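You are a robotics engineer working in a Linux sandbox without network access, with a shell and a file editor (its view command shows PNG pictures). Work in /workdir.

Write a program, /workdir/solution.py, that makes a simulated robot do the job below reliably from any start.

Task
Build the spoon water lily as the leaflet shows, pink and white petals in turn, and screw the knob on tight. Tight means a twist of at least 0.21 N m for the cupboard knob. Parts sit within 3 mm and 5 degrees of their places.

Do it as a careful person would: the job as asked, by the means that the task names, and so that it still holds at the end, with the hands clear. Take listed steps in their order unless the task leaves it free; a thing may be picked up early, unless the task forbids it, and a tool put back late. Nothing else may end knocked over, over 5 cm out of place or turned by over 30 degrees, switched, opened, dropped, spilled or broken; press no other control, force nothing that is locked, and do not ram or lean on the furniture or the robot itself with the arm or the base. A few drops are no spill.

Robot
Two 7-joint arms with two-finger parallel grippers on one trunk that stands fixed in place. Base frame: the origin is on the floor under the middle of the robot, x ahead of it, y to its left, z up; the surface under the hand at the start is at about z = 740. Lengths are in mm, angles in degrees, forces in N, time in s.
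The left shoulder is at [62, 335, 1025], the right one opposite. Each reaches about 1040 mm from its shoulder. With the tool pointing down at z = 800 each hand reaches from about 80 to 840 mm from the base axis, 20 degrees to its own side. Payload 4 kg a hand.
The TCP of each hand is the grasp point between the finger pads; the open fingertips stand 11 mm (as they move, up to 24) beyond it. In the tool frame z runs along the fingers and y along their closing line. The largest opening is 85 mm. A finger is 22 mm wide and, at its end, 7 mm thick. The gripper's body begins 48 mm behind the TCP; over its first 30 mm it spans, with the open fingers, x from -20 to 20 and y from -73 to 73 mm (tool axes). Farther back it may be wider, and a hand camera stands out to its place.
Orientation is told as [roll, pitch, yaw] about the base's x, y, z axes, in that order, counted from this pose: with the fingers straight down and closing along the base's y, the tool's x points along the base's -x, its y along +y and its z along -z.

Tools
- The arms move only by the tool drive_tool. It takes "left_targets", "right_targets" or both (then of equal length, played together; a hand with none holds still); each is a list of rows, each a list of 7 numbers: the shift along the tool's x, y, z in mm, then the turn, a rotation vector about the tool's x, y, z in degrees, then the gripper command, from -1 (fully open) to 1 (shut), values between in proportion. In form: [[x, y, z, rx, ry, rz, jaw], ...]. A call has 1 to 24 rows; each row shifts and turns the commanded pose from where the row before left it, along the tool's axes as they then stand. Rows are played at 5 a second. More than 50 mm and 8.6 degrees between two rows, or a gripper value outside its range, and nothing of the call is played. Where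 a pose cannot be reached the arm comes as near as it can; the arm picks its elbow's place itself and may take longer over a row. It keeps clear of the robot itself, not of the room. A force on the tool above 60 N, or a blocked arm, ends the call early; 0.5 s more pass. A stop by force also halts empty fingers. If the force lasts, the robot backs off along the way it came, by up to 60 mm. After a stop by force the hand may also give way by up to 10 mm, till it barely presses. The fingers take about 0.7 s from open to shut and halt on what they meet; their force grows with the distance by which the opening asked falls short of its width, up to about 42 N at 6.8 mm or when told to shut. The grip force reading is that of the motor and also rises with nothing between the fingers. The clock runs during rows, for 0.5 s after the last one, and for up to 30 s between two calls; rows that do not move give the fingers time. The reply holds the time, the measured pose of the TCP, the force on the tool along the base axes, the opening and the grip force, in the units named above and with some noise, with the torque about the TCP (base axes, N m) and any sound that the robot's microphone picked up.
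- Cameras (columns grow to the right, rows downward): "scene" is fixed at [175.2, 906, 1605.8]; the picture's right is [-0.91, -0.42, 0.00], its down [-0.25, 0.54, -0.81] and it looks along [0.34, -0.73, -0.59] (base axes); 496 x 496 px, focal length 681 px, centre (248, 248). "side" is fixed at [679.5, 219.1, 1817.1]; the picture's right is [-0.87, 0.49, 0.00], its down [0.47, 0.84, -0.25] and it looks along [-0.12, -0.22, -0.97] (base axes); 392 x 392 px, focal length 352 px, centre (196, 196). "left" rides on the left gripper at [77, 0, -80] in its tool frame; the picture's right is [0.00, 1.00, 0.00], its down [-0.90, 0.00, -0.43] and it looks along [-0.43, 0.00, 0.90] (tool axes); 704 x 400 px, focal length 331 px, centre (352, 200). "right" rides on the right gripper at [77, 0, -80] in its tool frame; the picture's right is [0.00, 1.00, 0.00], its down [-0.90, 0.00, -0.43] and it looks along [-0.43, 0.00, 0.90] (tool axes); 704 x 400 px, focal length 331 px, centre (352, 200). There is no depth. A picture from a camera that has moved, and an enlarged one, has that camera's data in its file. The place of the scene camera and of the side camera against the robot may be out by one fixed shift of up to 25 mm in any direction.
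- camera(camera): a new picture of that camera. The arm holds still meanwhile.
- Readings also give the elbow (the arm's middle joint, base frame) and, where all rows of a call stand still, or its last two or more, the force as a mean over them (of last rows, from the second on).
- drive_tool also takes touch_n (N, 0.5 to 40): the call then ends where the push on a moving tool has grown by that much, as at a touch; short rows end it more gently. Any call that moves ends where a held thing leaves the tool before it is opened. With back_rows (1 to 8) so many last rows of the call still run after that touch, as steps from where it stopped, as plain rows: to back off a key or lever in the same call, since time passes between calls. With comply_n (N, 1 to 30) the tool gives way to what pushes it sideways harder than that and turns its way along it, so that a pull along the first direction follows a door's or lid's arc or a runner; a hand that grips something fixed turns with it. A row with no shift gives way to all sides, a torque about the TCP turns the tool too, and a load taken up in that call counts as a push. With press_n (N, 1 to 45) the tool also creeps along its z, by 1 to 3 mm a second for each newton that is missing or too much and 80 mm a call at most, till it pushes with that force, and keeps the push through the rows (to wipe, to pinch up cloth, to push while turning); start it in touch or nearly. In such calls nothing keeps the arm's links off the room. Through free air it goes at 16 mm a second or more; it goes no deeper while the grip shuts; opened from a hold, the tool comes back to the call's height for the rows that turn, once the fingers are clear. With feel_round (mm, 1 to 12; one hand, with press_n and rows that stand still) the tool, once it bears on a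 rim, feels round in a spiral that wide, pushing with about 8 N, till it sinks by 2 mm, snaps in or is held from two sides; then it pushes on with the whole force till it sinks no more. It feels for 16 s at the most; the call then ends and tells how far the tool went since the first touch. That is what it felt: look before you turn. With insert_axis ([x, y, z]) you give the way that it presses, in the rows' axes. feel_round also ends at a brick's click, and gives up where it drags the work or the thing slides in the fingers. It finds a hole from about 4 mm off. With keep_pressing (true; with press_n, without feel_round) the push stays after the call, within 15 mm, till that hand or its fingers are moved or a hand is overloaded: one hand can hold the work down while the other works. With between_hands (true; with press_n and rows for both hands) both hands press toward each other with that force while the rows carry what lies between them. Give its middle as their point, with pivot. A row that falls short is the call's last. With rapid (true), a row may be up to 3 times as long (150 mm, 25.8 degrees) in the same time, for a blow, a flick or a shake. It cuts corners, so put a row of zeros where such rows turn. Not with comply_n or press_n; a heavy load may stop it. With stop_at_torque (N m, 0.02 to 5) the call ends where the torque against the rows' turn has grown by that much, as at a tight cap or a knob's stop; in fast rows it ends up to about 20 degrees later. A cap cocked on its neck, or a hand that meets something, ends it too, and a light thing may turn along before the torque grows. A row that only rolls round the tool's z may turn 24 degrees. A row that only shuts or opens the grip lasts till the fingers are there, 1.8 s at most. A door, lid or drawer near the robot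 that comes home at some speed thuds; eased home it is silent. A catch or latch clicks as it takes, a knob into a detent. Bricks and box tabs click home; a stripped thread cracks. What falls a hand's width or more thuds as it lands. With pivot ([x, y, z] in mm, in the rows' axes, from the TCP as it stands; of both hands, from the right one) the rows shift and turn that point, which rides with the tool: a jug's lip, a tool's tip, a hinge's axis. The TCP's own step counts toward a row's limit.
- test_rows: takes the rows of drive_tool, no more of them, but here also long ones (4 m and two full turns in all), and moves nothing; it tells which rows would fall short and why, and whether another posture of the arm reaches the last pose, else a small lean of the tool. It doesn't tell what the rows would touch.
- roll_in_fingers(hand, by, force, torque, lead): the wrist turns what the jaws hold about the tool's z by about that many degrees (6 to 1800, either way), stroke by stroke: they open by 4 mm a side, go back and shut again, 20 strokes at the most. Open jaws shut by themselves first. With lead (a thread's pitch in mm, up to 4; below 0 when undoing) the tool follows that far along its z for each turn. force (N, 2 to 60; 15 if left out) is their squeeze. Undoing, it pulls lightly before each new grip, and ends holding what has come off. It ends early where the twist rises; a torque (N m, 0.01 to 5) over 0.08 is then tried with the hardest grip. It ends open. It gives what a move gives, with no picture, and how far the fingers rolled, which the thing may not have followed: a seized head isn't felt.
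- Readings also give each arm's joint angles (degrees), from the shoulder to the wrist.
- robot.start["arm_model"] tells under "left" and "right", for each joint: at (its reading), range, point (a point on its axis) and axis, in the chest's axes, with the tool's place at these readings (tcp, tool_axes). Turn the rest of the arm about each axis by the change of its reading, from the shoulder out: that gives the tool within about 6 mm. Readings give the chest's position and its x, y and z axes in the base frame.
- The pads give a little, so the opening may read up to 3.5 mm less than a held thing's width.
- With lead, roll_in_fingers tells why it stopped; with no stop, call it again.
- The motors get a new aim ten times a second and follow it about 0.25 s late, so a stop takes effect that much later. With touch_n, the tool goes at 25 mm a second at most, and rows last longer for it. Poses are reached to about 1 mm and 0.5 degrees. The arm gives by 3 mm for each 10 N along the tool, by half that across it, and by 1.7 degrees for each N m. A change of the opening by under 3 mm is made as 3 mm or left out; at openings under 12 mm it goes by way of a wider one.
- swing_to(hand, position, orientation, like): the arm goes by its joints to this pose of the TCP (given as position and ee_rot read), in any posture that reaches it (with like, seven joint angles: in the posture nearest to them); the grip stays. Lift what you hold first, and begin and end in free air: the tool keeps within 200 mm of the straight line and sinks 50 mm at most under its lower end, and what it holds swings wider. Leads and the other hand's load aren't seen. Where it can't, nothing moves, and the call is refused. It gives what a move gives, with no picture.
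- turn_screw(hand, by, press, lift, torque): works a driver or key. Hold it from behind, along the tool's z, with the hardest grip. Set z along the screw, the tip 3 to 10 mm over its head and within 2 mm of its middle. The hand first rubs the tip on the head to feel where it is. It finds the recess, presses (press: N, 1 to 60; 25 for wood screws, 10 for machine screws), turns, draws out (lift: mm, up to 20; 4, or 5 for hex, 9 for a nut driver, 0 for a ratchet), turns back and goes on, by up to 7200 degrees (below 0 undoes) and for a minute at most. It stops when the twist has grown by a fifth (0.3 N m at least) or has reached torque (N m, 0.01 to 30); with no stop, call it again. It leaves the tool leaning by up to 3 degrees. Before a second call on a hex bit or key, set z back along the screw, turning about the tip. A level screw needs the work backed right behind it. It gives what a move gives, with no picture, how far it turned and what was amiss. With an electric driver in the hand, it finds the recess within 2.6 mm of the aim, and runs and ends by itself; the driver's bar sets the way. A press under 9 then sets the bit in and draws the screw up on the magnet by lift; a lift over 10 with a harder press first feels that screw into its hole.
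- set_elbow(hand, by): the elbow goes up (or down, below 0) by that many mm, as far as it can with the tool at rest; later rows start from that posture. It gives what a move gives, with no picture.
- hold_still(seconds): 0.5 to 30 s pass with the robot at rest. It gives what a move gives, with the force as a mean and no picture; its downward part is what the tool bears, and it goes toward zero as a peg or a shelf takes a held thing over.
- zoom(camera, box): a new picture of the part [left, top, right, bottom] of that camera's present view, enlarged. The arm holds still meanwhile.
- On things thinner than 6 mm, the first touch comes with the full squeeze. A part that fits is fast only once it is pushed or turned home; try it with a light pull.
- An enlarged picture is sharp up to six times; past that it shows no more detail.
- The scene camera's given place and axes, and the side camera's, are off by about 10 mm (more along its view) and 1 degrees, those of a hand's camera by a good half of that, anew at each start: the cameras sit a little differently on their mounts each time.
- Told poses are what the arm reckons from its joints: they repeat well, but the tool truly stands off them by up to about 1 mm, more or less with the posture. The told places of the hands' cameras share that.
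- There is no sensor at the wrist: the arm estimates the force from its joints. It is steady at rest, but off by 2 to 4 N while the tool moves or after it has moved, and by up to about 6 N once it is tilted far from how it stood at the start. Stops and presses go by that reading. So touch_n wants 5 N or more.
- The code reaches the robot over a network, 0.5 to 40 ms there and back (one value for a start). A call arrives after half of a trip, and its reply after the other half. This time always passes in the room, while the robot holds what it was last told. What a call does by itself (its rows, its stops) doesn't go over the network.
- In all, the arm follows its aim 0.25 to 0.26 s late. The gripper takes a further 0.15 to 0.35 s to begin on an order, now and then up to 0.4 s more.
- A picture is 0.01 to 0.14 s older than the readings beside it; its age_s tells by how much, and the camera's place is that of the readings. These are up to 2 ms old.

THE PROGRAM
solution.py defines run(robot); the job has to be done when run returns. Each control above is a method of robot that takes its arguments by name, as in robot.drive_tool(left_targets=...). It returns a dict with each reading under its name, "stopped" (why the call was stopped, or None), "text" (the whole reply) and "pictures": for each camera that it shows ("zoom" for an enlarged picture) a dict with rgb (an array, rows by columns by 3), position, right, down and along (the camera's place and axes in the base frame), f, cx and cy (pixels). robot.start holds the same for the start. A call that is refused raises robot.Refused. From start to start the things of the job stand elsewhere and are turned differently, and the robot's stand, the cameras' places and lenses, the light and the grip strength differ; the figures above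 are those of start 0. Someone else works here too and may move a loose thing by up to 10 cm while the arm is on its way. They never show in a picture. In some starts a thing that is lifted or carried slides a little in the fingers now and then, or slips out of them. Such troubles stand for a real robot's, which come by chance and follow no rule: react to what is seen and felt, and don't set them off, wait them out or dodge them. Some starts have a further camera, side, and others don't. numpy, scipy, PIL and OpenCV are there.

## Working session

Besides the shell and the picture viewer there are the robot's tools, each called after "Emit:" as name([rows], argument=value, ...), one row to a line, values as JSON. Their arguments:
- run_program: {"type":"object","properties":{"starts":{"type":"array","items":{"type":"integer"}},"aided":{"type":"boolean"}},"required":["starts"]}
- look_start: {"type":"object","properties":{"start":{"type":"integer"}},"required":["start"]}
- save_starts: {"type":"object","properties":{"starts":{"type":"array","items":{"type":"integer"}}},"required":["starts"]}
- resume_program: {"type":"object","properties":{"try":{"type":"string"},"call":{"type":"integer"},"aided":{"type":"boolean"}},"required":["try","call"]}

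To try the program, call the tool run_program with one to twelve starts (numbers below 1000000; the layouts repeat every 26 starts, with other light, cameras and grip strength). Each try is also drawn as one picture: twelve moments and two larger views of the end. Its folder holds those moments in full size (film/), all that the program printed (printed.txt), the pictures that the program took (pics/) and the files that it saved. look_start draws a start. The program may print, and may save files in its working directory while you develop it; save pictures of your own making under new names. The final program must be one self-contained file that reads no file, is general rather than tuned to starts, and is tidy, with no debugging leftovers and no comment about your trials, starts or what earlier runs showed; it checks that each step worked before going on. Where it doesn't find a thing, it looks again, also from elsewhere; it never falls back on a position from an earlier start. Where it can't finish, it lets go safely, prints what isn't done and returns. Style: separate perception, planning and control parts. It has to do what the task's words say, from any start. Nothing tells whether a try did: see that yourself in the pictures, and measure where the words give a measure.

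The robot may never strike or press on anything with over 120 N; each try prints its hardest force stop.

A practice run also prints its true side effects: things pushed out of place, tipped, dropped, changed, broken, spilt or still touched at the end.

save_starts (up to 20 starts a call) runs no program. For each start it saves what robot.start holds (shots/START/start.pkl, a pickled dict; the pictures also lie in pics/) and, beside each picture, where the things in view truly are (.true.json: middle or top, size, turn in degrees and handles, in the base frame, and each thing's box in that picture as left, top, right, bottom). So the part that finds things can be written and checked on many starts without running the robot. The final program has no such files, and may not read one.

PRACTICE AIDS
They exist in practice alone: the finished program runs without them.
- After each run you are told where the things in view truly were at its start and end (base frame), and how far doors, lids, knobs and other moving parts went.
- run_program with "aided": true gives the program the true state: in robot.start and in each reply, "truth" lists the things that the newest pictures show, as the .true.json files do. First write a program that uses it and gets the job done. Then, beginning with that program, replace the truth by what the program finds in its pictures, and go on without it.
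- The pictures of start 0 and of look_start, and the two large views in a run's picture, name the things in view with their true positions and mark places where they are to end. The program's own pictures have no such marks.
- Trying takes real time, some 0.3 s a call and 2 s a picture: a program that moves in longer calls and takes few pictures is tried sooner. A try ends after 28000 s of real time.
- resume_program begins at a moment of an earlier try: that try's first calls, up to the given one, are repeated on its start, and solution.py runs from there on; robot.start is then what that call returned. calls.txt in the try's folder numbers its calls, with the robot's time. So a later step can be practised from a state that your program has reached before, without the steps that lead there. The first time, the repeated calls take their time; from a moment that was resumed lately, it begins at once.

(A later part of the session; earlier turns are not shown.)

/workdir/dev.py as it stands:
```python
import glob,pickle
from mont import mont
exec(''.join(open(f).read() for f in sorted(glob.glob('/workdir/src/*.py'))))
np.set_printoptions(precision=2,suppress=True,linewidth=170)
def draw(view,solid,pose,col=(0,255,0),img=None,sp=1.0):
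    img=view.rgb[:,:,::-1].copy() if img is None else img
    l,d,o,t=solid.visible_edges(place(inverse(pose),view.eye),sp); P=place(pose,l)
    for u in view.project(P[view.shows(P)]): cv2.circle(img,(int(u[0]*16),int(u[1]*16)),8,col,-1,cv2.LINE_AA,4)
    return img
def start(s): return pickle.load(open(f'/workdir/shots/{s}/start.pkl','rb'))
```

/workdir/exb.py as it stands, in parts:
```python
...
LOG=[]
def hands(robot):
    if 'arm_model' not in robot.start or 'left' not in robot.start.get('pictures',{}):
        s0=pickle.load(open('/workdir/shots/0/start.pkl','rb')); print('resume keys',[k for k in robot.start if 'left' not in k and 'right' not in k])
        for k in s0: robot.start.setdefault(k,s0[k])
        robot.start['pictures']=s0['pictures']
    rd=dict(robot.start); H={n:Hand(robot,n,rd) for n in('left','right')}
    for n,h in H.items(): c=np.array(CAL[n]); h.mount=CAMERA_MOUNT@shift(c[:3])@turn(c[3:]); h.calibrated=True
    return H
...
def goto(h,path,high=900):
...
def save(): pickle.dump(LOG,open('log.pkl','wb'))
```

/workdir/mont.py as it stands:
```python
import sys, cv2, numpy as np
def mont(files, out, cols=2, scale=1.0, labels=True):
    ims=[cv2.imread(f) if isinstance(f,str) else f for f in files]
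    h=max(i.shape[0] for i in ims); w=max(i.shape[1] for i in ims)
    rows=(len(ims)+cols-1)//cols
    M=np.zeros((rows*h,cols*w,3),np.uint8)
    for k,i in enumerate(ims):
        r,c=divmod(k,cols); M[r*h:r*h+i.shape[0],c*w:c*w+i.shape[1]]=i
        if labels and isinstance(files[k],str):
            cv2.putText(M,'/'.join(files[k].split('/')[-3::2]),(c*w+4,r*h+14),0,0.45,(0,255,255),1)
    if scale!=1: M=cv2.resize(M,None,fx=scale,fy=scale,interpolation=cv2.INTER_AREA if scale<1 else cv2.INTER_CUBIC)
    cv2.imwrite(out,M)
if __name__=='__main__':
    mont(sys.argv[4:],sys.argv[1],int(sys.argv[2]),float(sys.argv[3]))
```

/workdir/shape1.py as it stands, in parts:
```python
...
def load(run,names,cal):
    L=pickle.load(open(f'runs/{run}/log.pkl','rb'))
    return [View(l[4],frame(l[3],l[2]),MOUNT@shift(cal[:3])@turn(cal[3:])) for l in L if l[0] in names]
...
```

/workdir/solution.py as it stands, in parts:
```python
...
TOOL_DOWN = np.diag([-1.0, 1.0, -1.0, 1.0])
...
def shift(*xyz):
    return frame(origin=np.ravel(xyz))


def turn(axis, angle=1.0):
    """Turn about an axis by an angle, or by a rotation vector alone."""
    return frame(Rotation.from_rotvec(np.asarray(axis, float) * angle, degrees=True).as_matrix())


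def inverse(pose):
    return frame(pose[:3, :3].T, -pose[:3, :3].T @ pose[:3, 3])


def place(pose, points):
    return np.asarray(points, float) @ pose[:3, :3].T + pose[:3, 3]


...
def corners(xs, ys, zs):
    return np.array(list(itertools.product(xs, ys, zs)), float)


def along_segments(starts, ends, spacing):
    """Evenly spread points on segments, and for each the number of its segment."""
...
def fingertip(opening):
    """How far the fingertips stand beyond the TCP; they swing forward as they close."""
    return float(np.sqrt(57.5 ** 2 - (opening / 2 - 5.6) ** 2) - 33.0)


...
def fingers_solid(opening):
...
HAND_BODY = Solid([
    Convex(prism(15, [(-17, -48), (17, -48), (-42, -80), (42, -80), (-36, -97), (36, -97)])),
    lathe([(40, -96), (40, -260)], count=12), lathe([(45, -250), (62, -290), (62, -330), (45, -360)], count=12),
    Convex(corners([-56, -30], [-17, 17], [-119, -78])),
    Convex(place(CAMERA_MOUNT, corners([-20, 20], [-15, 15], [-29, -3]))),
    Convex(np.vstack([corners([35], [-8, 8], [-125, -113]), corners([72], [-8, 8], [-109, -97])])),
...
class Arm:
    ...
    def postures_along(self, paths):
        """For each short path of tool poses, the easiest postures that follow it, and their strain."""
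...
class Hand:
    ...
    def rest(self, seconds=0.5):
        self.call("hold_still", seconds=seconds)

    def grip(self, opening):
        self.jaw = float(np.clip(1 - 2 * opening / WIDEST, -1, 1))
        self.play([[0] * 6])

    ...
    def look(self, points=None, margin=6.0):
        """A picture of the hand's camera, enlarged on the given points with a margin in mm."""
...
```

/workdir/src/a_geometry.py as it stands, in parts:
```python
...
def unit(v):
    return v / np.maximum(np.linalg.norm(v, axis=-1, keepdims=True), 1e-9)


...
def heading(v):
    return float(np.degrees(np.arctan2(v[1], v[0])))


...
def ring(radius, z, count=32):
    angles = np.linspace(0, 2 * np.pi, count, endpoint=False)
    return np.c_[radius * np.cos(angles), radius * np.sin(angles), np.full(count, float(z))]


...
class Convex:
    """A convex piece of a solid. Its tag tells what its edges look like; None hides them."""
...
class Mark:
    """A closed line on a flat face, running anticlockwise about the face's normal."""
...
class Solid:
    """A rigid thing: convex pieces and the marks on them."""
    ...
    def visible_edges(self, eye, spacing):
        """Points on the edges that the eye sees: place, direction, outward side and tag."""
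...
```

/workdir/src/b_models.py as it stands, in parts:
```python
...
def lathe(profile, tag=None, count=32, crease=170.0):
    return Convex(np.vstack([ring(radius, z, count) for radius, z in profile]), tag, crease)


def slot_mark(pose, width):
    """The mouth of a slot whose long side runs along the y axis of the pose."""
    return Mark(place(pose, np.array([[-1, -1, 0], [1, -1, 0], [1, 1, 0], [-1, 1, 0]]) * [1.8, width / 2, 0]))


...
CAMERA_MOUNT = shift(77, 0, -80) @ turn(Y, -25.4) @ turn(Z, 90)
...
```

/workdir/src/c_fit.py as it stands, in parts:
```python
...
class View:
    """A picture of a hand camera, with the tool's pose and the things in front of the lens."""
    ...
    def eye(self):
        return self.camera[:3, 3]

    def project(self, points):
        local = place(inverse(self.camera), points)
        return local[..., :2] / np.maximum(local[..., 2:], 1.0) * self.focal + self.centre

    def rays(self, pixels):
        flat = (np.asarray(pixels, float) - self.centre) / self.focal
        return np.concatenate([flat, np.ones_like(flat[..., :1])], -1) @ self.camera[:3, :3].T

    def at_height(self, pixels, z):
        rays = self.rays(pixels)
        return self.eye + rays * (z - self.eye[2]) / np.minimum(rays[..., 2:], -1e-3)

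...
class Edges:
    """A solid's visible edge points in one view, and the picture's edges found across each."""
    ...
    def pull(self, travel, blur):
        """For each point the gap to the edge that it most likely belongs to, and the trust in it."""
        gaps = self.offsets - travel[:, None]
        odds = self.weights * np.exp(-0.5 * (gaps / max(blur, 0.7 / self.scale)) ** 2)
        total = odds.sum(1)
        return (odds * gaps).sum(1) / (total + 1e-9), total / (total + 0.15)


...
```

View /workdir/v/a.png

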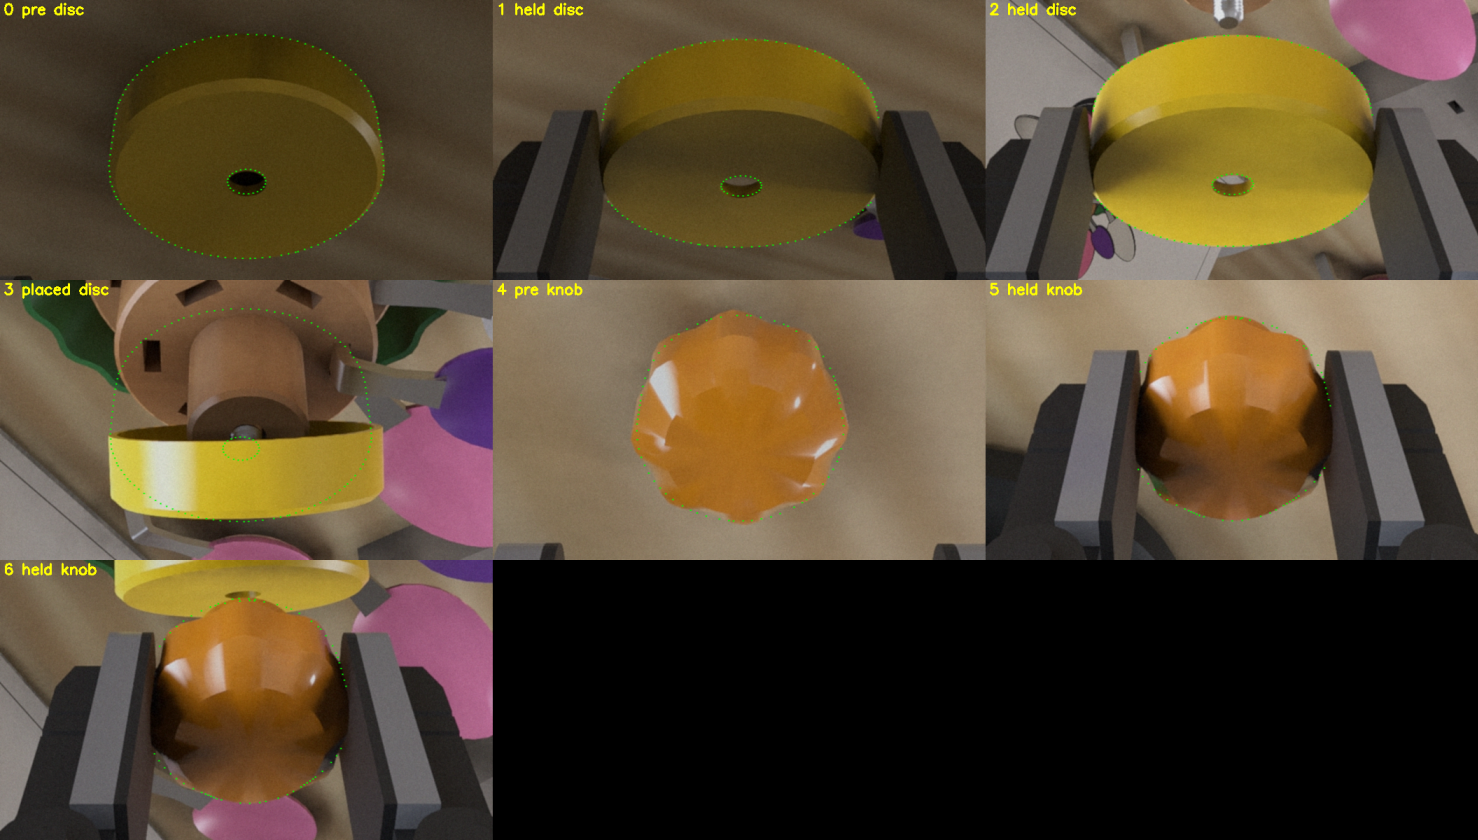

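```bash
cd /workdir && python3 mont.py v/b.png 2 1.3 runs/015_start0/pics/247_zoom.png runs/015_start0/pics/271_zoom.png && cat shape2.py | head -60; cat shape1.py | head -40
```

```text
from shape1 import *
import sys
from scipy.spatial import cKDTree
def spoon(w,t,c,wt,tt,h,al,ls,lw,ww,bx,bz,be,lb,wb,egg,sag,lip,depth,tag='white'):
    """origin: tang tip; x toward the bowl; z up."""
    S=shift(0,0,h)@turn(Y,-al)
    half=np.tan(np.radians(45-al/2))*t/2
    cut=1.3
    tang=np.vstack([corners([-tt/2,tt/2],[-wt/2,wt/2],[0]),corners([-t/2,t/2],[-w/2,w/2],[c]),corners([-t/2],[-w/2,w/2],[h+half-cut*1.5]),corners([t/2],[-w/2,w/2],[h-half]),place(S,corners([-half+cut*1.5,half+0.3],[-w/2,w/2],[t/2]))])
    s1=place(S,np.vstack([corners([half],[-w/2,w/2],[-t/2,t/2]),corners([lw+.2],[-ww/2,ww/2],[-t/2,t/2])]))
    s2=place(S,np.vstack([corners([ls],[-w/2,w/2],[-t/2,t/2]),corners([lw-.2],[-ww/2,ww/2],[-t/2,t/2])]))
    B=S@shift(bx+lb/2,0,bz)@turn(Y,-be)
    a=np.linspace(0,2*np.pi,28,endpoint=False); u=np.cos(a); v=np.sin(a)*(1-0.1*egg*u)
    lay=[np.c_[r*u*lb/2,r*v*wb/2,z+sag*(r*u)**2] for r,z in [(1,0),(1,-lip),(.75,-lip-depth*(1-.75**2)),(.4,-lip-depth*(1-.16))]]
    return Solid([Convex(tang,'steel'),Convex(s1,'steel'),Convex(s2,'steel'),Convex(place(B,np.vstack(lay)),tag)])
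def optimise(V,P,T0,free,tag,calfree,cal):
    names=list(P); x=np.r_[[P[k] for k in free],np.zeros(6),np.zeros(6)]
    def build(x):
        Q=dict(P); Q.update(zip(free,x)); n=len(free)
        c=cal+calfree*x[n+6:]
        for v in V: v.mount=MOUNT@shift(c[:3])@turn(c[3:])
        return Q,spoon(**Q,tag=tag),T0@shift(x[n:n+3])@turn(x[n+3:n+6]),c
    for blur in (1,0.6,0.4,0.25,0.2,0.2):
        Q,s,T,c=build(x); tg=[]
        for v in V:
            e=Edges(v,s,T,3*blur+.3,spacing=0.8); g,tr=e.pull(np.zeros(len(e.local)),blur); k=tr>.4
            tg.append((e.pixels+e.normals*(g*e.scale)[:,None],e.normals,e.scale,k))
        def res(x):
            Q,s,T,c=build(x); r=[]
            for v,(px,nr,sc,k) in zip(V,tg):
                l,d,o,t=s.visible_edges(place(inverse(T),v.eye),0.3); U=v.project(place(T,l)); D=unit(v.project(place(T,l+.1*d))-U)
                dd,i=cKDTree(U).query(px[k]); N=D[i][:,::-1]*[1,-1]; N*=np.sign((N*nr[k]).sum(1))[:,None]
                r.append(((px[k]-U[i])*N).sum(1)/sc)
            n=len(free)
            return np.r_[np.concatenate(r),(x[:n]-[P[k] for k in free])*0.1,(x[n+6:n+9])*0.05,x[n+9:]*.3,x[n:n+6]*.01]
        for it in range(2):
            r0=res(x); J=np.stack([(res(x+.05*e)-res(x-.05*e))/.1 for e in np.eye(len(x))],1); J[np.abs(J)>3]=0
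            w=1/(1+(r0/(blur*.6))**2); w[-len(x):]=1
            x=x-np.linalg.solve(J.T*w@J+1e-3*np.eye(len(x)),J.T*w@r0)
        Q,s,T,c=build(x); print(blur,np.median(np.abs(r0)).round(3),{k:round(float(Q[k]),2) for k in free},c,T[:3,3],'tilt',tilt_of(T).__round__(2),flush=True)
    print('size',np.ptp(s.points,axis=0),'lowest',[place(T,p.points)[:,2].min().round(2) for p in s.pieces])
    return Q,s,T
if __name__=='__main__':
  if sys.argv[1]=='soup':
    V=load('006_start0',['soup'],np.zeros(6)); V.pop(3); cal=np.array([-6.87,0.74,-3.53,0.33,-0.48,0.13])
    P=dict(w=10,t=3,c=3,wt=6.5,tt=1,h=20.5,al=13,ls=28,lw=15,ww=7.5,bx=25,bz=0,be=0,lb=55,wb=38,egg=1.2,sag=0,lip=1.5,depth=6)
    T0=shift(414,233,740)@turn(Z,-74)@shift(-44,0,0)@turn(Y,23.4)
    Q,s,T=optimise(V,P,T0,[k for k in P if k not in('wb','depth')],'white',1,cal)
  else:
    V=load('007_start0',['tea'],CALR)
    P=dict(w=8,t=3,c=3,wt=5,tt=1,h=20.5,al=13,ls=20,lw=11,ww=6,bx=18,bz=0,be=0,lb=41,wb=28,egg=1.2,sag=0,lip=1.5,depth=4.5)
    a=tri(V[:3],[(152+812-800,192),(152+1226-1200,182),(152+176,35)]); b=tri(V[:3],[(152+995-800,236),(152+1394-1200,243),(152+215,244)]); print(a,b)
    T0=shift(a)@turn(Z,heading(b-a))@turn(Y,28.3)
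    Q,s,T=optimise(V,P,T0,[k for k in P if k not in('wb',)],'purple',0.3,CALR)
  mont([draw(v,s,T,sp=1.2) for v in V[:6]],f'v/{sys.argv[1]}.png',2)
exec(open('src/a_geometry.py').read()+open('src/c_fit.py').read())
import pickle
from mont import mont
np.set_printoptions(precision=2,suppress=True,linewidth=160)
MOUNT=frame(turn(Y,-25.4)[:3,:3]@np.array([[0,-1,0],[1,0,0],[0,0,1.]]),[77,0,-80])
def draw(view,solid,pose,col=(0,255,0),img=None,sp=0.7):
    img=view.rgb[:,:,::-1].copy() if img is None else img
    l,d,o,t=solid.visible_edges(place(inverse(pose),view.eye),sp)
    for u in view.project(place(pose,l)): cv2.circle(img,(int(u[0]*16),int(u[1]*16)),8,col,-1,cv2.LINE_AA,4)
    return img
def load(run,names,cal):
    L=pickle.load(open(f'runs/{run}/log.pkl','rb'))
    return [View(l[4],frame(l[3],l[2]),MOUNT@shift(cal[:3])@turn(cal[3:])) for l in L if l[0] in names]
CALR=np.array([-3.459, -3.819, -3.377, -0.075, 0.594, -0.435])
def tri(views,px):
    A=np.zeros((3,3));b=np.zeros(3)
    for v,p in zip(views,px):
        if p is None: continue
        d=unit(v.rays(np.array(p,float))); M=np.eye(3)-np.outer(d,d); A+=M; b+=M@v.eye
    return np.linalg.solve(A,b)
if __name__=='__main__':
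    print(MOUNT)
    V=load('006_start0',['soup'],np.zeros(6))
    pts={'tip':[(165,258),(862-704,194),(159,190),None,(203,100),(407,43),None,(399,352)],
    'stemA':[(438,164),(1153-704,201),(451,213),None,(455,244),(1131-704,259),(433,265),(1080-704,200)],
    'stemB':[(454,219),(1151-704,247),(448,252),None,(414,260),(1078-704,259),(378,265),(1138-704,200)],
    'waistA':[(513,151),(1228-704,213),(525,229),None,(497,278),(1124-704,303),(426,333),(1088-704,154)],
    'waistB':[(525,191),(1227-704,248),(522,258),None,(467,291),(1084-704,303),(385,333),(1133-704,154)],
    'tangA':[None,(1347-704,167),(650,159),None,(570,242),None,None,None]}
    def res(c):
        W=load_c(c); r=[]
        for k,p in pts.items():
            P=tri(W,p); r+=[v.project(P)-q for v,q in zip(W,p) if q is not None]
        return np.r_[np.ravel(r),c[:3]/4,c[3:]/.5]
    def load_c(c):
        for v in V: v.mount=MOUNT@shift(c[:3])@turn(c[3:])
        return V
    r=least_squares(res,np.zeros(6),loss='soft_l1',f_scale=2); print(r.x,np.abs(r.fun).mean())
    load_c(r.x); B=shift(414,233,740)@turn(Z,-74)
    for k,p in pts.items(): print(k,place(inverse(B),tri(V,p)))
```

View /workdir/v/b.png

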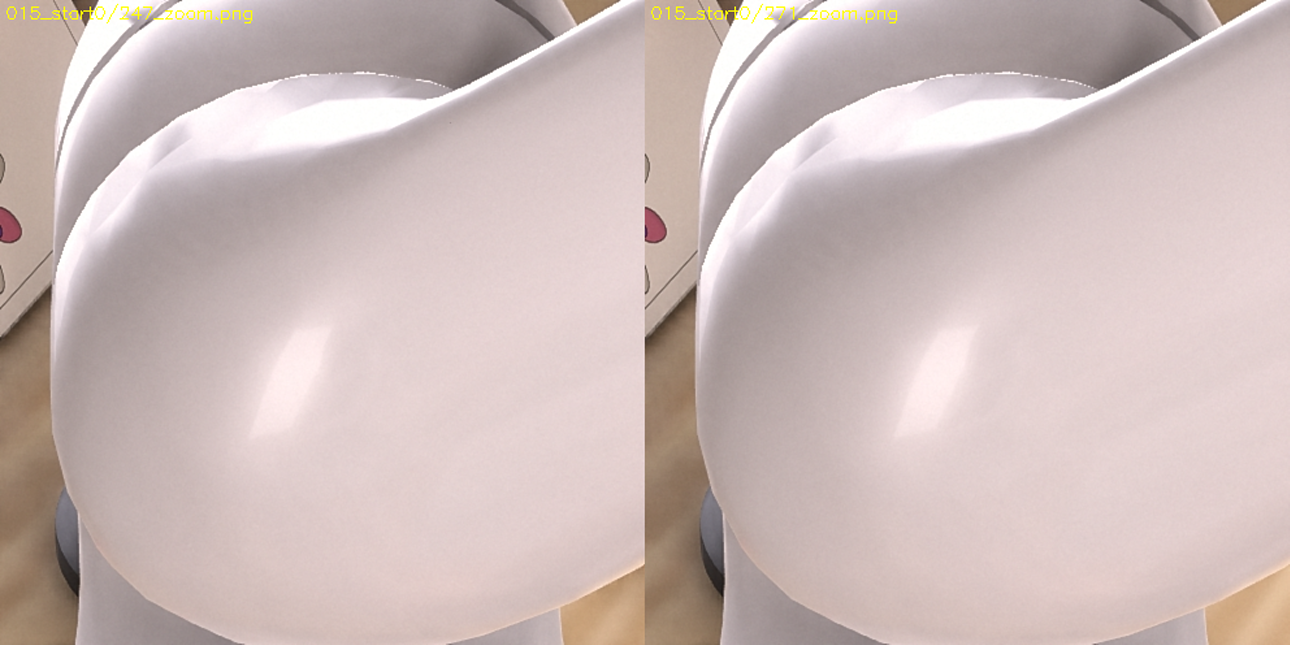

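```bash
cd /workdir
cat > ex10.py <<'EOF'
def hand_points(w):
    P=[]
    for s in (fingers_solid(w),HAND_BODY):
        for p in s.pieces: P.append(p.points); P.append(along_segments(p.starts,p.ends,12)[0])
    return np.vstack(P)
HP=hand_points(85)
def safe(T,low=800):
    P=place(T,HP); return P[:,2].min()>low and (P[:,0]-785-(P[:,2]-740)*.5)[(P[:,1]>-380)&(P[:,1]<170)].max(initial=-99)<-35 and P[:,1].min()>-610 and P[:,0].max()<930 and (np.hypot(P[:,0]-654,P[:,1]+133)[P[:,2]<880].min(initial=99)>40)
def aim(h,pt,az,el,d,roll,up=12):
    # camera at azimuth/elevation from the point, which shows 'up' degrees above the picture's centre
    C=shift(pt)@turn(Z,az)@turn(Y,90-el)@shift(0,0,d)@turn(X,180)@turn(Z,roll)@turn(X,-up)
    return C@inverse(h.mount)
def shot(h,tag,pts):
    v=h.look(pts); LOG.append((tag,h.name,{'rgb':v.rgb,'f':v.focal,'cx':v.centre[0]+.5,'cy':v.centre[1]+.5},v.tool,v.mount,h.opening,None))
def orbit(h,tag,pt,size,specs,d):
    for az,el in specs:
        C=[aim(h,np.array(pt,float),az,el,dd,r) for dd in (d,d+50) for r in range(0,360,30)]; C=[c for c in C if safe(c)]
        if not C: print(tag,az,el,'unsafe'); continue
        q,s=h.arm.postures_along([[c,shift(0,0,max(0,930-c[2,3]))@c] for c in C]); cost=s+np.nan_to_num(np.abs(q[:,0]-h.posture).max(1))/200; k=int(np.argmin(cost))
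        if not np.isfinite(cost[k]): print(tag,az,el,'unreachable'); continue
        goto(h,[C[k]],930); h.rest(); shot(h,tag,pt+corners(*[[-s,s] for s in size])); print(tag,az,el,'ok')
def fingers(h):
    for w in (85,60,40,20,0):
        h.grip(w); h.rest(); t=fingertip(w)
        shot(h,'fingers',place(h.pose,corners([-11,11],[-w/2-7,w/2+7],[t-38,t])))
    h.grip(85)
def run(robot):
    H=hands(robot); R=H['right']; L=H['left']
    try:
        goto(L,[shift(350,480,1000)@turn(Z,90)@TOOL_DOWN]); fingers(L)
        goto(R,[shift(350,-400,1000)@turn(Z,-90)@TOOL_DOWN]); fingers(R)
        orbit(R,'knob',[538.5,-196,752],[18,18,16],[(0,90),(180,35),(120,30),(240,30),(-70,40),(90,60)],190)
        orbit(R,'tin',[396.7,-260,748],[56,56,10],[(0,90),(180,50),(90,35),(-90,40),(20,45)],220)
        orbit(R,'stand',[654,-133,785],[55,55,55],[(180,35),(120,30),(240,30),(200,75)],250)
        orbit(R,'disc',[805,-510,746],[27,27,10],[(0,90),(180,40),(120,40),(150,65),(220,55)],190)
        orbit(R,'srack',[690,-380,750],[60,90,10],[(180,88),(180,45),(110,50),(240,50)],260)
        orbit(R,'leaflet',[850,-100,850],[100,250,130],[(180,35),(215,45),(150,45),(250,60)],450)
        goto(R,[shift(350,-400,1000)@turn(Z,-90)@TOOL_DOWN])
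        orbit(L,'brack',[630,150,750],[70,130,10],[(180,88),(180,45),(110,50),(240,50)],280)
        orbit(L,'leafleft',[850,100,830],[150,150,130],[(90,30),(120,45),(80,60)],400)
    finally: save()
EOF
cat src/*.py exb.py ex10.py > solution.py
```

```text
(no output)
```

Emit:
run_program(starts=[0])

```text
start 0: the program ran to its end; ended at 281 s after 193 calls; force stops 0; side effects: none; picture: runs/016_start0/film.png
truly, at the start (base frame, mm): lily stand middle [654.0, -133.0, 795.0], turned -77.0 degrees; tart tin middle [396.0, -260.0, 748.0], turned -119.0 degrees; large hub middle [503.0, -536.0, 756.0], turned 174.0 degrees; soup spoon middle [414.0, 233.0, 743.0], turned -74.0 degrees; soup spoon middle [589.0, 327.0, 743.0], turned -172.0 degrees; soup spoon middle [501.0, -61.0, 743.0], turned -147.0 degrees; soup spoon middle [524.0, 128.0, 743.0], turned -85.0 degrees; soup spoon middle [662.0, 211.0, 763.0], turned -110.0 degrees; soup spoon middle [759.0, 260.0, 743.0], turned 110.0 degrees; soup spoon middle [822.0, 147.0, 743.0], turned 163.0 degrees; soup spoon middle [736.0, 2.0, 743.0], turned 116.0 degrees; small hub middle [479.0, -406.0, 761.0], turned -51.0 degrees; teaspoon middle [729.0, -423.0, 760.0], turned -156.0 degrees; teaspoon middle [721.0, -294.0, 760.0], turned -86.0 degrees; teaspoon middle [868.0, -415.0, 742.0], turned 50.0 degrees; teaspoon middle [768.0, -370.0, 742.0], turned 12.0 degrees
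truly, at the end (base frame, mm): lily stand middle [654.0, -133.0, 795.0], turned -77.0 degrees; tart tin middle [396.0, -260.0, 748.0], turned -119.0 degrees; large hub middle [503.0, -536.0, 756.0], turned 174.0 degrees; soup spoon middle [414.0, 233.0, 743.0], turned -74.0 degrees; soup spoon middle [589.0, 327.0, 743.0], turned -172.0 degrees; soup spoon middle [501.0, -61.0, 743.0], turned -147.0 degrees; soup spoon middle [524.0, 128.0, 743.0], turned -85.0 degrees; soup spoon middle [662.0, 211.0, 763.0], turned -110.0 degrees; soup spoon middle [759.0, 260.0, 743.0], turned 110.0 degrees; soup spoon middle [822.0, 147.0, 743.0], turned 163.0 degrees; soup spoon middle [736.0, 2.0, 743.0], turned 116.0 degrees; small hub middle [479.0, -406.0, 761.0], turned -51.0 degrees; teaspoon middle [729.0, -423.0, 760.0], turned -156.0 degrees; teaspoon middle [721.0, -294.0, 760.0], turned -86.0 degrees; teaspoon middle [868.0, -415.0, 742.0], turned 50.0 degrees; teaspoon middle [768.0, -370.0, 742.0], turned 12.0 degrees
None dq [ 2.13 -0.21  4.8   0.46 -3.16 -1.53  0.91] miss [-0.04  0.37  0.8 ]
stand 120 30 ok
transit 34 7.8 s None dq [ 8.58  0.16 12.3   0.12 -4.32  5.95  1.7 ] miss [-0.01 -0.31  0.5 ]
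stand 240 30 ok
transit 19 4.4 s None dq [ 4.89 -0.32  6.1   0.38 -5.2   0.06  4.86] miss [-0.64  0.52  1.46]
stand 200 75 ok
transit 11 2.7 s None dq [  8.82   0.61  23.8    0.72 -21.12   1.06   9.86] miss [-0.51 -0.39  1.  ]
disc 0 90 ok
transit 20 4.7 s None dq [ 11.67   2.82  20.2    0.3  -17.11   8.96   9.81] miss [-0.05 -0.04  0.3 ]
disc 180 40 ok
transit 31 8.1 s None dq [ 15.7    1.39  25.     1.17 -23.12 -10.93  15.46] miss [-1.2  -0.57 -0.3 ]
disc 120 40 ok
transit 10 2.5 s None dq [-11.86   2.4  -22.7   -0.81  26.09  -0.44 -18.57] miss [ 0.52  0.24 -0.1 ]
disc 150 65 ok
transit 19 4.3 s None dq [ 3.19  0.    6.2  -0.04 -6.2   1.87  4.  ] miss [0.21 0.22 1.2 ]
disc 220 55 ok
transit 11 2.8 s None dq [-1.16  0.08 -2.2  -0.16  1.93 -0.03 -1.62] miss [ 0.45  0.64 -0.17]
srack 180 88 ok
transit 33 7.9 s None dq [12.84  0.39 16.9   0.58 -2.1   7.55 -0.49] miss [ 0.01  0.2  -0.1 ]
srack 180 45 ok
transit 40 9.2 s None dq [-2.28  0.1  -3.7  -0.23  2.35  1.47 -1.84] miss [0.17 1.16 0.97]
srack 110 50 ok
transit 20 4.6 s None dq [-1.85  0.22 -3.   -0.47  2.36 -0.46 -1.76] miss [ 0.04 -0.13  0.3 ]
srack 240 50 ok
transit 31 7.2 s None dq [-37.86   2.1  -41.4   -0.54   8.69   1.84  -6.96] miss [-1.46 -0.81  0.29]
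leaflet 180 35 ok
transit 14 3.4 s None dq [-34.    10.47 -55.6   -1.66  31.92 -15.98 -21.96] miss [ 0.51  0.52 -0.65]
leaflet 215 45 ok
transit 14 3.5 s None dq [ -6.63   0.67 -16.1   -0.    10.95   2.47  -4.63] miss [ 0.16 -0.55  0.91]
leaflet 150 45 ok
transit 16 3.8 s None dq [ -7.02   0.93 -18.7    0.03  13.33  -3.02  -5.22] miss [-1.35  0.55  0.36]
leaflet 250 60 ok
transit 14 4.1 s None dq [-22.64   0.86 -23.9   -0.48   1.22  -0.17  -1.68] miss [ 0.3  2.2 -1. ]
transit 12 3.0 s None dq [-0.49 -0.04 -1.2   0.11  1.28 -0.21 -1.04] miss [-0.58 -0.    0.  ]
brack 180 88 ok
transit 13 3.1 s None dq [-0.12  0.05 -0.3  -0.08  0.18  0.24 -0.51] miss [-0.23 -0.56 -0.18]
brack 180 45 ok
transit 18 4.1 s None dq [ -8.13   0.86 -12.4   -0.36   6.06  -5.52  -4.43] miss [0.11 0.08 0.6 ]
brack 110 50 ok
transit 14 3.3 s None dq [ 4.41  0.2  10.1  -0.5  -6.98 -1.21  4.67] miss [2.5  0.48 1.45]
brack 240 50 ok
leafleft 90 30 unreachable
transit 21 4.7 s None dq [11.14  0.3  16.4   0.28 -6.95  5.    3.95] miss [ 0.17  0.49 -1.34]
leafleft 120 45 ok
leafleft 80 60 unreachable
```

```bash
cd /workdir && cat > m1.py <<'EOF'
from dev import *
LG=pickle.load(open('runs/016_start0/log.pkl','rb'))
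def views(tag,name=None): return [View(l[2],l[3],l[4],[(fingers_solid(round(l[5])),l[3])]) for l in LG if l[0]==tag and name in(None,l[1])]
if __name__=='__main__':
    mont([v.rgb[:,:,::-1] for v in views('fingers','right')[:4]],'v/a.png',2,1)
    mont([v.rgb[:,:,::-1] for t in('srack','leaflet','brack','leafleft') for v in views(t)][:13],'v/b.png',3,.72)
EOF
python3 m1.py
```

```text
(no output)
```

View /workdir/v/a.png

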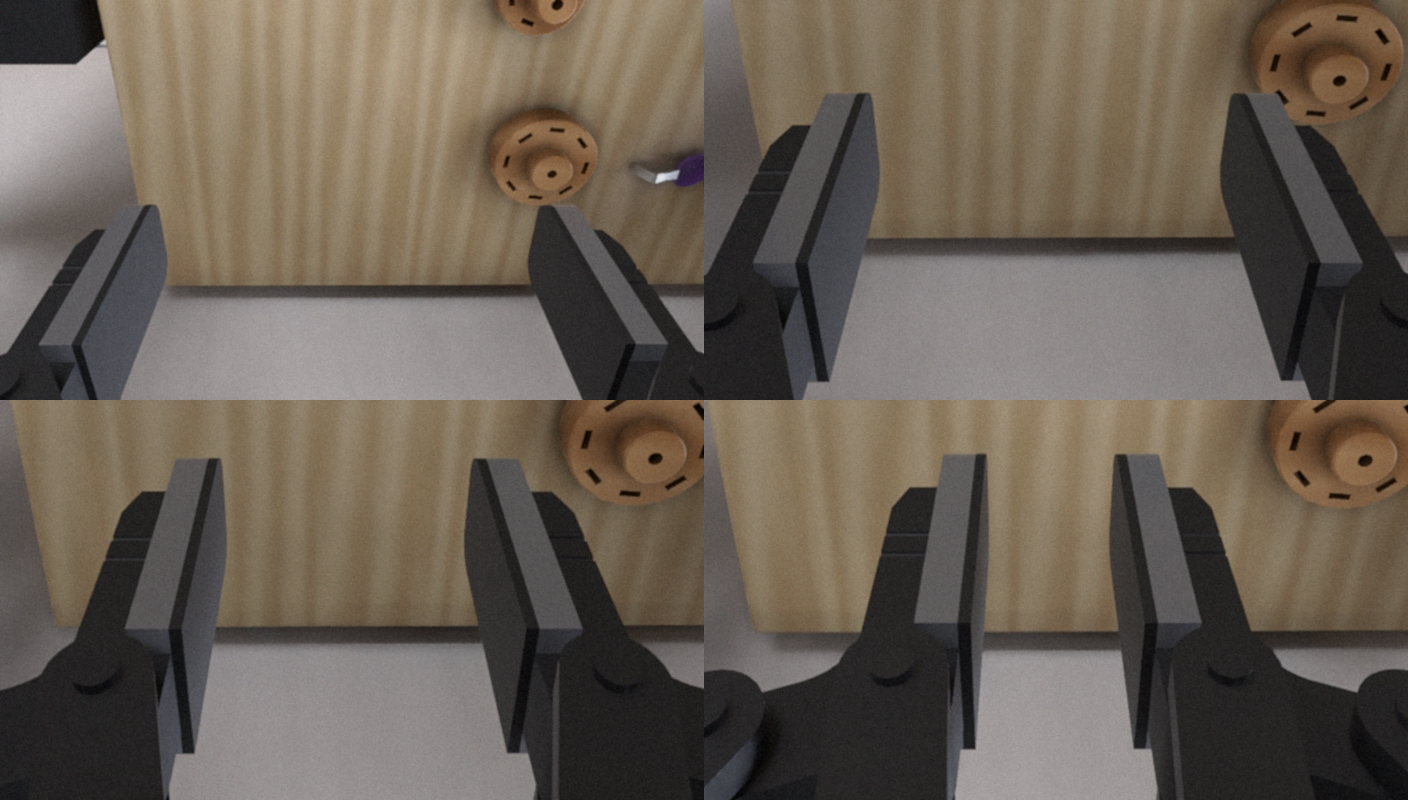

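View /workdir/v/b.png

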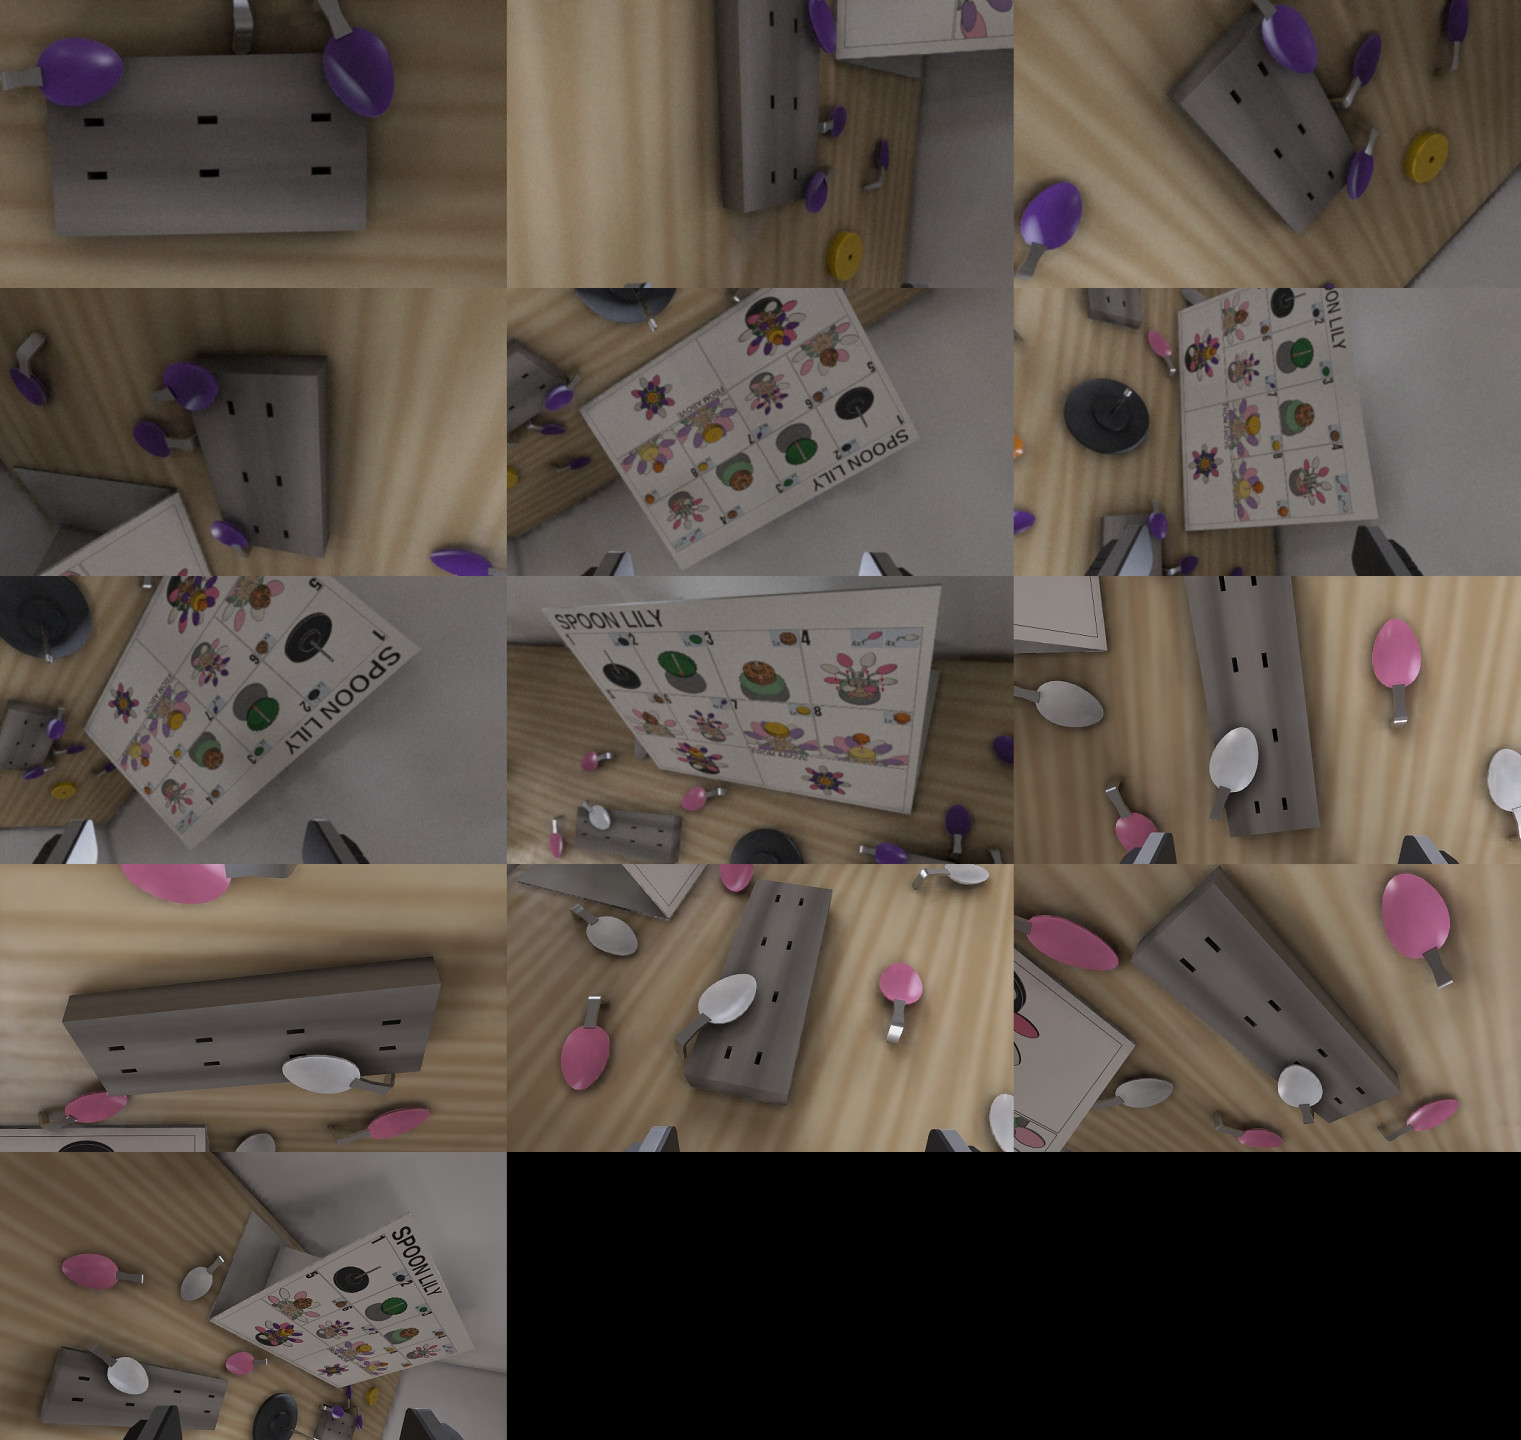

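```bash
cd /workdir && cat > m2.py <<'EOF'
from m1 import *
from scipy.spatial import cKDTree
def mnt(c): return CAMERA_MOUNT@shift(c[:3])@turn(c[3:])
CAL={'right':np.array([-3.459,-3.819,-3.377,-0.075,0.594,-0.435]),'left':np.array([-6.9,1.24,-5.06,0.44,-0.5,-0.34])}
def solve(items,P,free,blurs=(1,.6,.4,.25,.2),prior={},sp=1.0):
    """items: list of fn(P)->(views,solid,pose) ; views get their mount from P inside fn"""
    x=np.array([P[k] for k in free],float); x0=x.copy(); pw=np.array([1/prior.get(k,20) for k in free])*.1
    def full(x): Q=dict(P); Q.update(zip(free,x)); return Q
    for blur in blurs:
        tg=[]
        for fn in items:
            V,s,T=fn(full(x)); t=[]
            for v in V:
                e=Edges(v,s,T,3*blur+.3,spacing=sp*max(1,s.radius/60)); g,tr=e.pull(np.zeros(len(e.local)),blur); k=tr>.4
                t.append(((e.pixels+e.normals*(g*e.scale)[:,None])[k],e.normals[k],e.scale))
            tg.append(t)
        def res1(fn,t,x):
            V,s,T=fn(full(x)); r=[]
            for v,(px,nr,sc) in zip(V,t):
                if not len(px): continue
                l,d,o,_=s.visible_edges(place(inverse(T),v.eye),0.4*max(1,s.radius/60)); U=v.project(place(T,l)); D=unit(v.project(place(T,l+.1*d))-U)
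                dd,i=cKDTree(U).query(px); N=D[i][:,::-1]*[1,-1]; N*=np.sign((N*nr).sum(1))[:,None]
                r.append(((px-U[i])*N).sum(1)/sc)
            return np.concatenate(r)
        class Spy(dict):
            def __getitem__(s,k): used.add(k); return dict.__getitem__(s,k)
        for it in range(2):
            R=[];J=[]
            for fn,t in zip(items,tg):
                used=set(); fn(Spy(full(x))); r0=res1(fn,t,x); j=np.zeros((len(r0),len(x)))
                for i,k in enumerate(free):
                    if k in used: e=np.eye(len(x))[i]*.04; j[:,i]=(res1(fn,t,x+e)-r0)/.04
                j[np.abs(j)>12]=0; R.append(r0); J.append(j)
            r0=np.concatenate(R); J=np.vstack(J); w=1/(1+(r0/(blur*.6))**2)**2/20
            x=x-np.linalg.solve(J.T*w@J+np.diag(pw**2),J.T*w@r0+pw**2*(x-x0))
    Q=full(x); print([np.median(np.abs(r)).round(3).item() for r in R],{k:round(float(Q[k]),2) for k in free},flush=True); return Q
def cal(P,n): return mnt(np.array([P[f'{n}{i}'] for i in range(6)]))
def V_(P,V,n='r'):
    m=cal(P,n)
    for v in V: v.mount=m
    return V
VW={t:views(t) for t in('knob','tin','stand','disc','srack','brack','leaflet','leafleft')}
def pose(P,n,z='z'): return shift(P[n+'x'],P[n+'y'],P[z])@turn(Z,P[n+'a'])
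def f_disc(P): return V_(P,VW['disc']),Solid([lathe([(P['dr'],0),(P['dr'],P['dh']-P['dc']),(P['dr']-P['dc'],P['dh'])],'yellow',48)],[Mark(ring(P['dhole'],P['dh'],24))]),pose(P,'d')
def f_stand(P): return V_(P,VW['stand']),Solid([lathe([(P['sr'],0),(P['sr'],P['sh']),(P['sr2'],P['sh2'])],'black',48),lathe([(P['sb'],2),(P['sb'],P['sbh'])],'plain'),lathe([(P['rr'],5),(P['rr'],P['rh']-1.2),(P['rr']-1.2,P['rh'])],'steel',16)]),pose(P,'s')
def rack(P,n,cols):
    pl=[shift(x,(k-(cols-1)/2)*P[n+'p'],P[n+'h']) for k in range(cols) for x in(-P[n+'r']/2,P[n+'r']/2)]
    return Solid([Convex(corners([-P[n+'b']/2,P[n+'b']/2],[-P[n+'l']/2,P[n+'l']/2],[0,P[n+'h']]),'grey')],[slot_mark(p,P[n+'w']) for p in pl])
def f_srack(P): return V_(P,VW['srack']),rack(P,'k',3),pose(P,'k')
def f_brack(P): return V_(P,VW['brack'],'l'),rack(P,'b',4),pose(P,'b','zl')
P=dict(z=739.6,zl=740,**{f'r{i}':c for i,c in enumerate(CAL['right'])},**{f'l{i}':c for i,c in enumerate(CAL['left'])})
def tri(V,px):
    A=np.zeros((3,3));b=np.zeros(3)
    for v,p in zip(V,px):
        if p is None: continue
        d=unit(v.rays(np.array(p,float))); M=np.eye(3)-np.outer(d,d); A+=M; b+=M@v.eye
    return np.linalg.solve(A,b)
def mp(x,y): # montage pixel -> picture pixel
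    return (x/.72)%704,(y/.72)%400
if __name__=='__main__':
    V=VW['srack']; print('srack')
    a=tri(V,[mp(97,175),None,mp(1236,97),mp(269,410)]); print(a)
    for p in [(94,122),(97,175),(321,117),(321,170),(55,235),(366,229),(207,120)]: print(V[0].at_height(np.array(mp(*p)),a[2]))
    V=VW['brack']; print('brack')
    for p in [(1235,664),(1265,660),(1257,807),(1284,804),(1275,735),(1232,837),(1320,827)]: print(V[0].at_height(np.array(mp(*p)),a[2]))
    V=VW['leaflet']; print('leaflet')
    print('BR',tri(V,[mp(580,411),mp(1186,530),mp(85,735),mp(911,813)]),'TR',tri(V,[mp(681,569),mp(1377,518),mp(191,848),mp(941,586)]),'TL',tri(V,[mp(920,437),None,mp(420,648),mp(542,607)]),'BL',tri(V,[None,mp(1179,311),None,mp(660,769)]))
EOF
python3 m2.py
```

```text
srack
[ 694.04 -332.19  698.24]
[ 707.28 -290.51  698.24]
[ 678.08 -290.91  698.24]
[ 710.05 -417.45  698.24]
[ 680.9  -417.98  698.24]
[ 644.   -265.24  698.24]
[ 647.43 -444.55  698.24]
[ 708.39 -353.69  698.24]
brack
[664.27 112.8  698.24]
[634.57 109.42 698.24]
[644.6  260.56 698.24]
[615.51 257.04 698.24]
[624.96 183.03 698.24]
[672.79 295.4  698.24]
[576.43 282.91 698.24]
leaflet
BR [ 780.25 -314.65  752.34] TR [ 931.65 -310.58 1001.71] TL [ 923.7   111.43 1002.3 ] BL [770.23 102.92 749.49]
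```

```bash
cd /workdir && cat > m3.py <<'EOF'
from m2 import *
V=VW['srack']; g=lambda p,z=760: V[0].at_height(np.array(mp(*p)),z)
s=np.array([g(p) for p in [(94,122),(97,175),(321,117),(321,170)]]); c=s.mean(0); print(s,g((55,235)),g((366,229)))
P.update(kx=c[0],ky=c[1],ka=heading(s[0]-s[2])-90,kp=np.linalg.norm(s[0]-s[2])/2,kr=np.linalg.norm(s[0]-s[1]),kh=20,kb=2*abs(g((55,235))[0]-c[0]),kl=np.linalg.norm(g((55,235))-g((366,229))),kw=9)
V=VW['brack']
s=np.array([g(p) for p in [(1235,664),(1265,660),(1257,807),(1284,804)]]); u=(s[2]+s[3]-s[0]-s[1])/4; c=(s[0]+s[1])/2+u/2
P.update(bx=c[0],by=c[1],ba=heading(u)-90,bp=np.linalg.norm(u),br=np.linalg.norm(s[0]-s[1]),bh=20,bb=np.linalg.norm(g((1232,837))-g((1320,827))),bl=2*np.linalg.norm((g((1232,837))+g((1320,827)))/2-c),bw=11)
P.update(dx=806,dy=-509.5,da=0,dr=26,dh=13,dc=1.2,dhole=3.6,sx=654.3,sy=-133.3,sa=0,sr=60,sh=9.5,sr2=57,sh2=12,sb=25,sbh=22,rr=3,rh=111)
P=solve([f_srack],P,['kx','ky','ka','kp','kr','kh','kb','kl'],(3,2,1,.6))
P=solve([f_brack],P,['bx','by','ba','bp','br','bh','bb','bl'],(3,2,1,.6))
P=solve([f_disc],P,['dx','dy','dr','dh','dc','dhole'],(2,1,.6,.3))
P=solve([f_stand],P,['sx','sy','sr','sh','sr2','sh2','sb','sbh','rr','rh'],(2,1,.6,.3))
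fr=['kx','ky','ka','kp','kr','kh','kb','kl','kw','dx','dy','dr','dh','dc','dhole','sx','sy','sr','sh','sr2','sh2','sb','sbh','rr','rh','z']+[f'r{i}' for i in range(6)]
P=solve([f_srack,f_disc,f_stand],P,fr,(.6,.4,.3),prior={f'r{i}':(2,.2)[i>2] for i in range(6)})
pickle.dump(P,open('v/P.pkl','wb'))
ims=[]
for f in(f_disc,f_stand,f_srack,f_brack):
    V,s,T=f(P); ims+=[draw(v,s,T,sp=2) for v in V[:3]]
mont(ims,'v/a.png',3,.72)
EOF
time python3 m3.py
```

```text
[[ 702.37 -305.69  760.  ]
 [ 678.17 -306.03  760.  ]
 [ 704.68 -410.94  760.  ]
 [ 680.5  -411.38  760.  ]] [ 649.91 -284.74  760.  ] [ 652.76 -433.41  760.  ]
[0.18] {'kx': 691.03, 'ky': -358.68, 'ka': 1.27, 'kp': 52.24, 'kr': 24.14, 'kh': 22.87, 'kb': 81.02, 'kl': 146.91}
[0.217] {'bx': 640.05, 'by': 148.6, 'ba': 7.79, 'bp': 59.76, 'br': 23.81, 'bh': 22.93, 'bb': 79.96, 'bl': 229.4}
[0.196] {'dx': 807.51, 'dy': -508.73, 'dr': 26.05, 'dh': 12.01, 'dc': 0.99, 'dhole': 3.24}
[0.231] {'sx': 654.46, 'sy': -133.45, 'sr': 59.21, 'sh': 10.82, 'sr2': 55.99, 'sh2': 13.13, 'sb': 25.24, 'sbh': 20.85, 'rr': 2.73, 'rh': 110.86}
[0.129, 0.13, 0.217] {'kx': 690.69, 'ky': -358.78, 'ka': 1.17, 'kp': 52.34, 'kr': 24.19, 'kh': 23.24, 'kb': 81.08, 'kl': 147.15, 'kw': 8.84, 'dx': 807.23, 'dy': -508.76, 'dr': 26.11, 'dh': 12.56, 'dc': 1.17, 'dhole': 3.33, 'sx': 654.66, 'sy': -133.37, 'sr': 59.57, 'sh': 10.64, 'sr2': 56.27, 'sh2': 13.13, 'sb': 25.43, 'sbh': 20.48, 'rr': 2.89, 'rh': 111.37, 'z': 739.9, 'r0': -3.59, 'r1': -3.34, 'r2': -4.63, 'r3': -0.12, 'r4': 0.63, 'r5': -0.3}
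real	0m6.080s
user	0m6.559s
sys	0m0.259s
```

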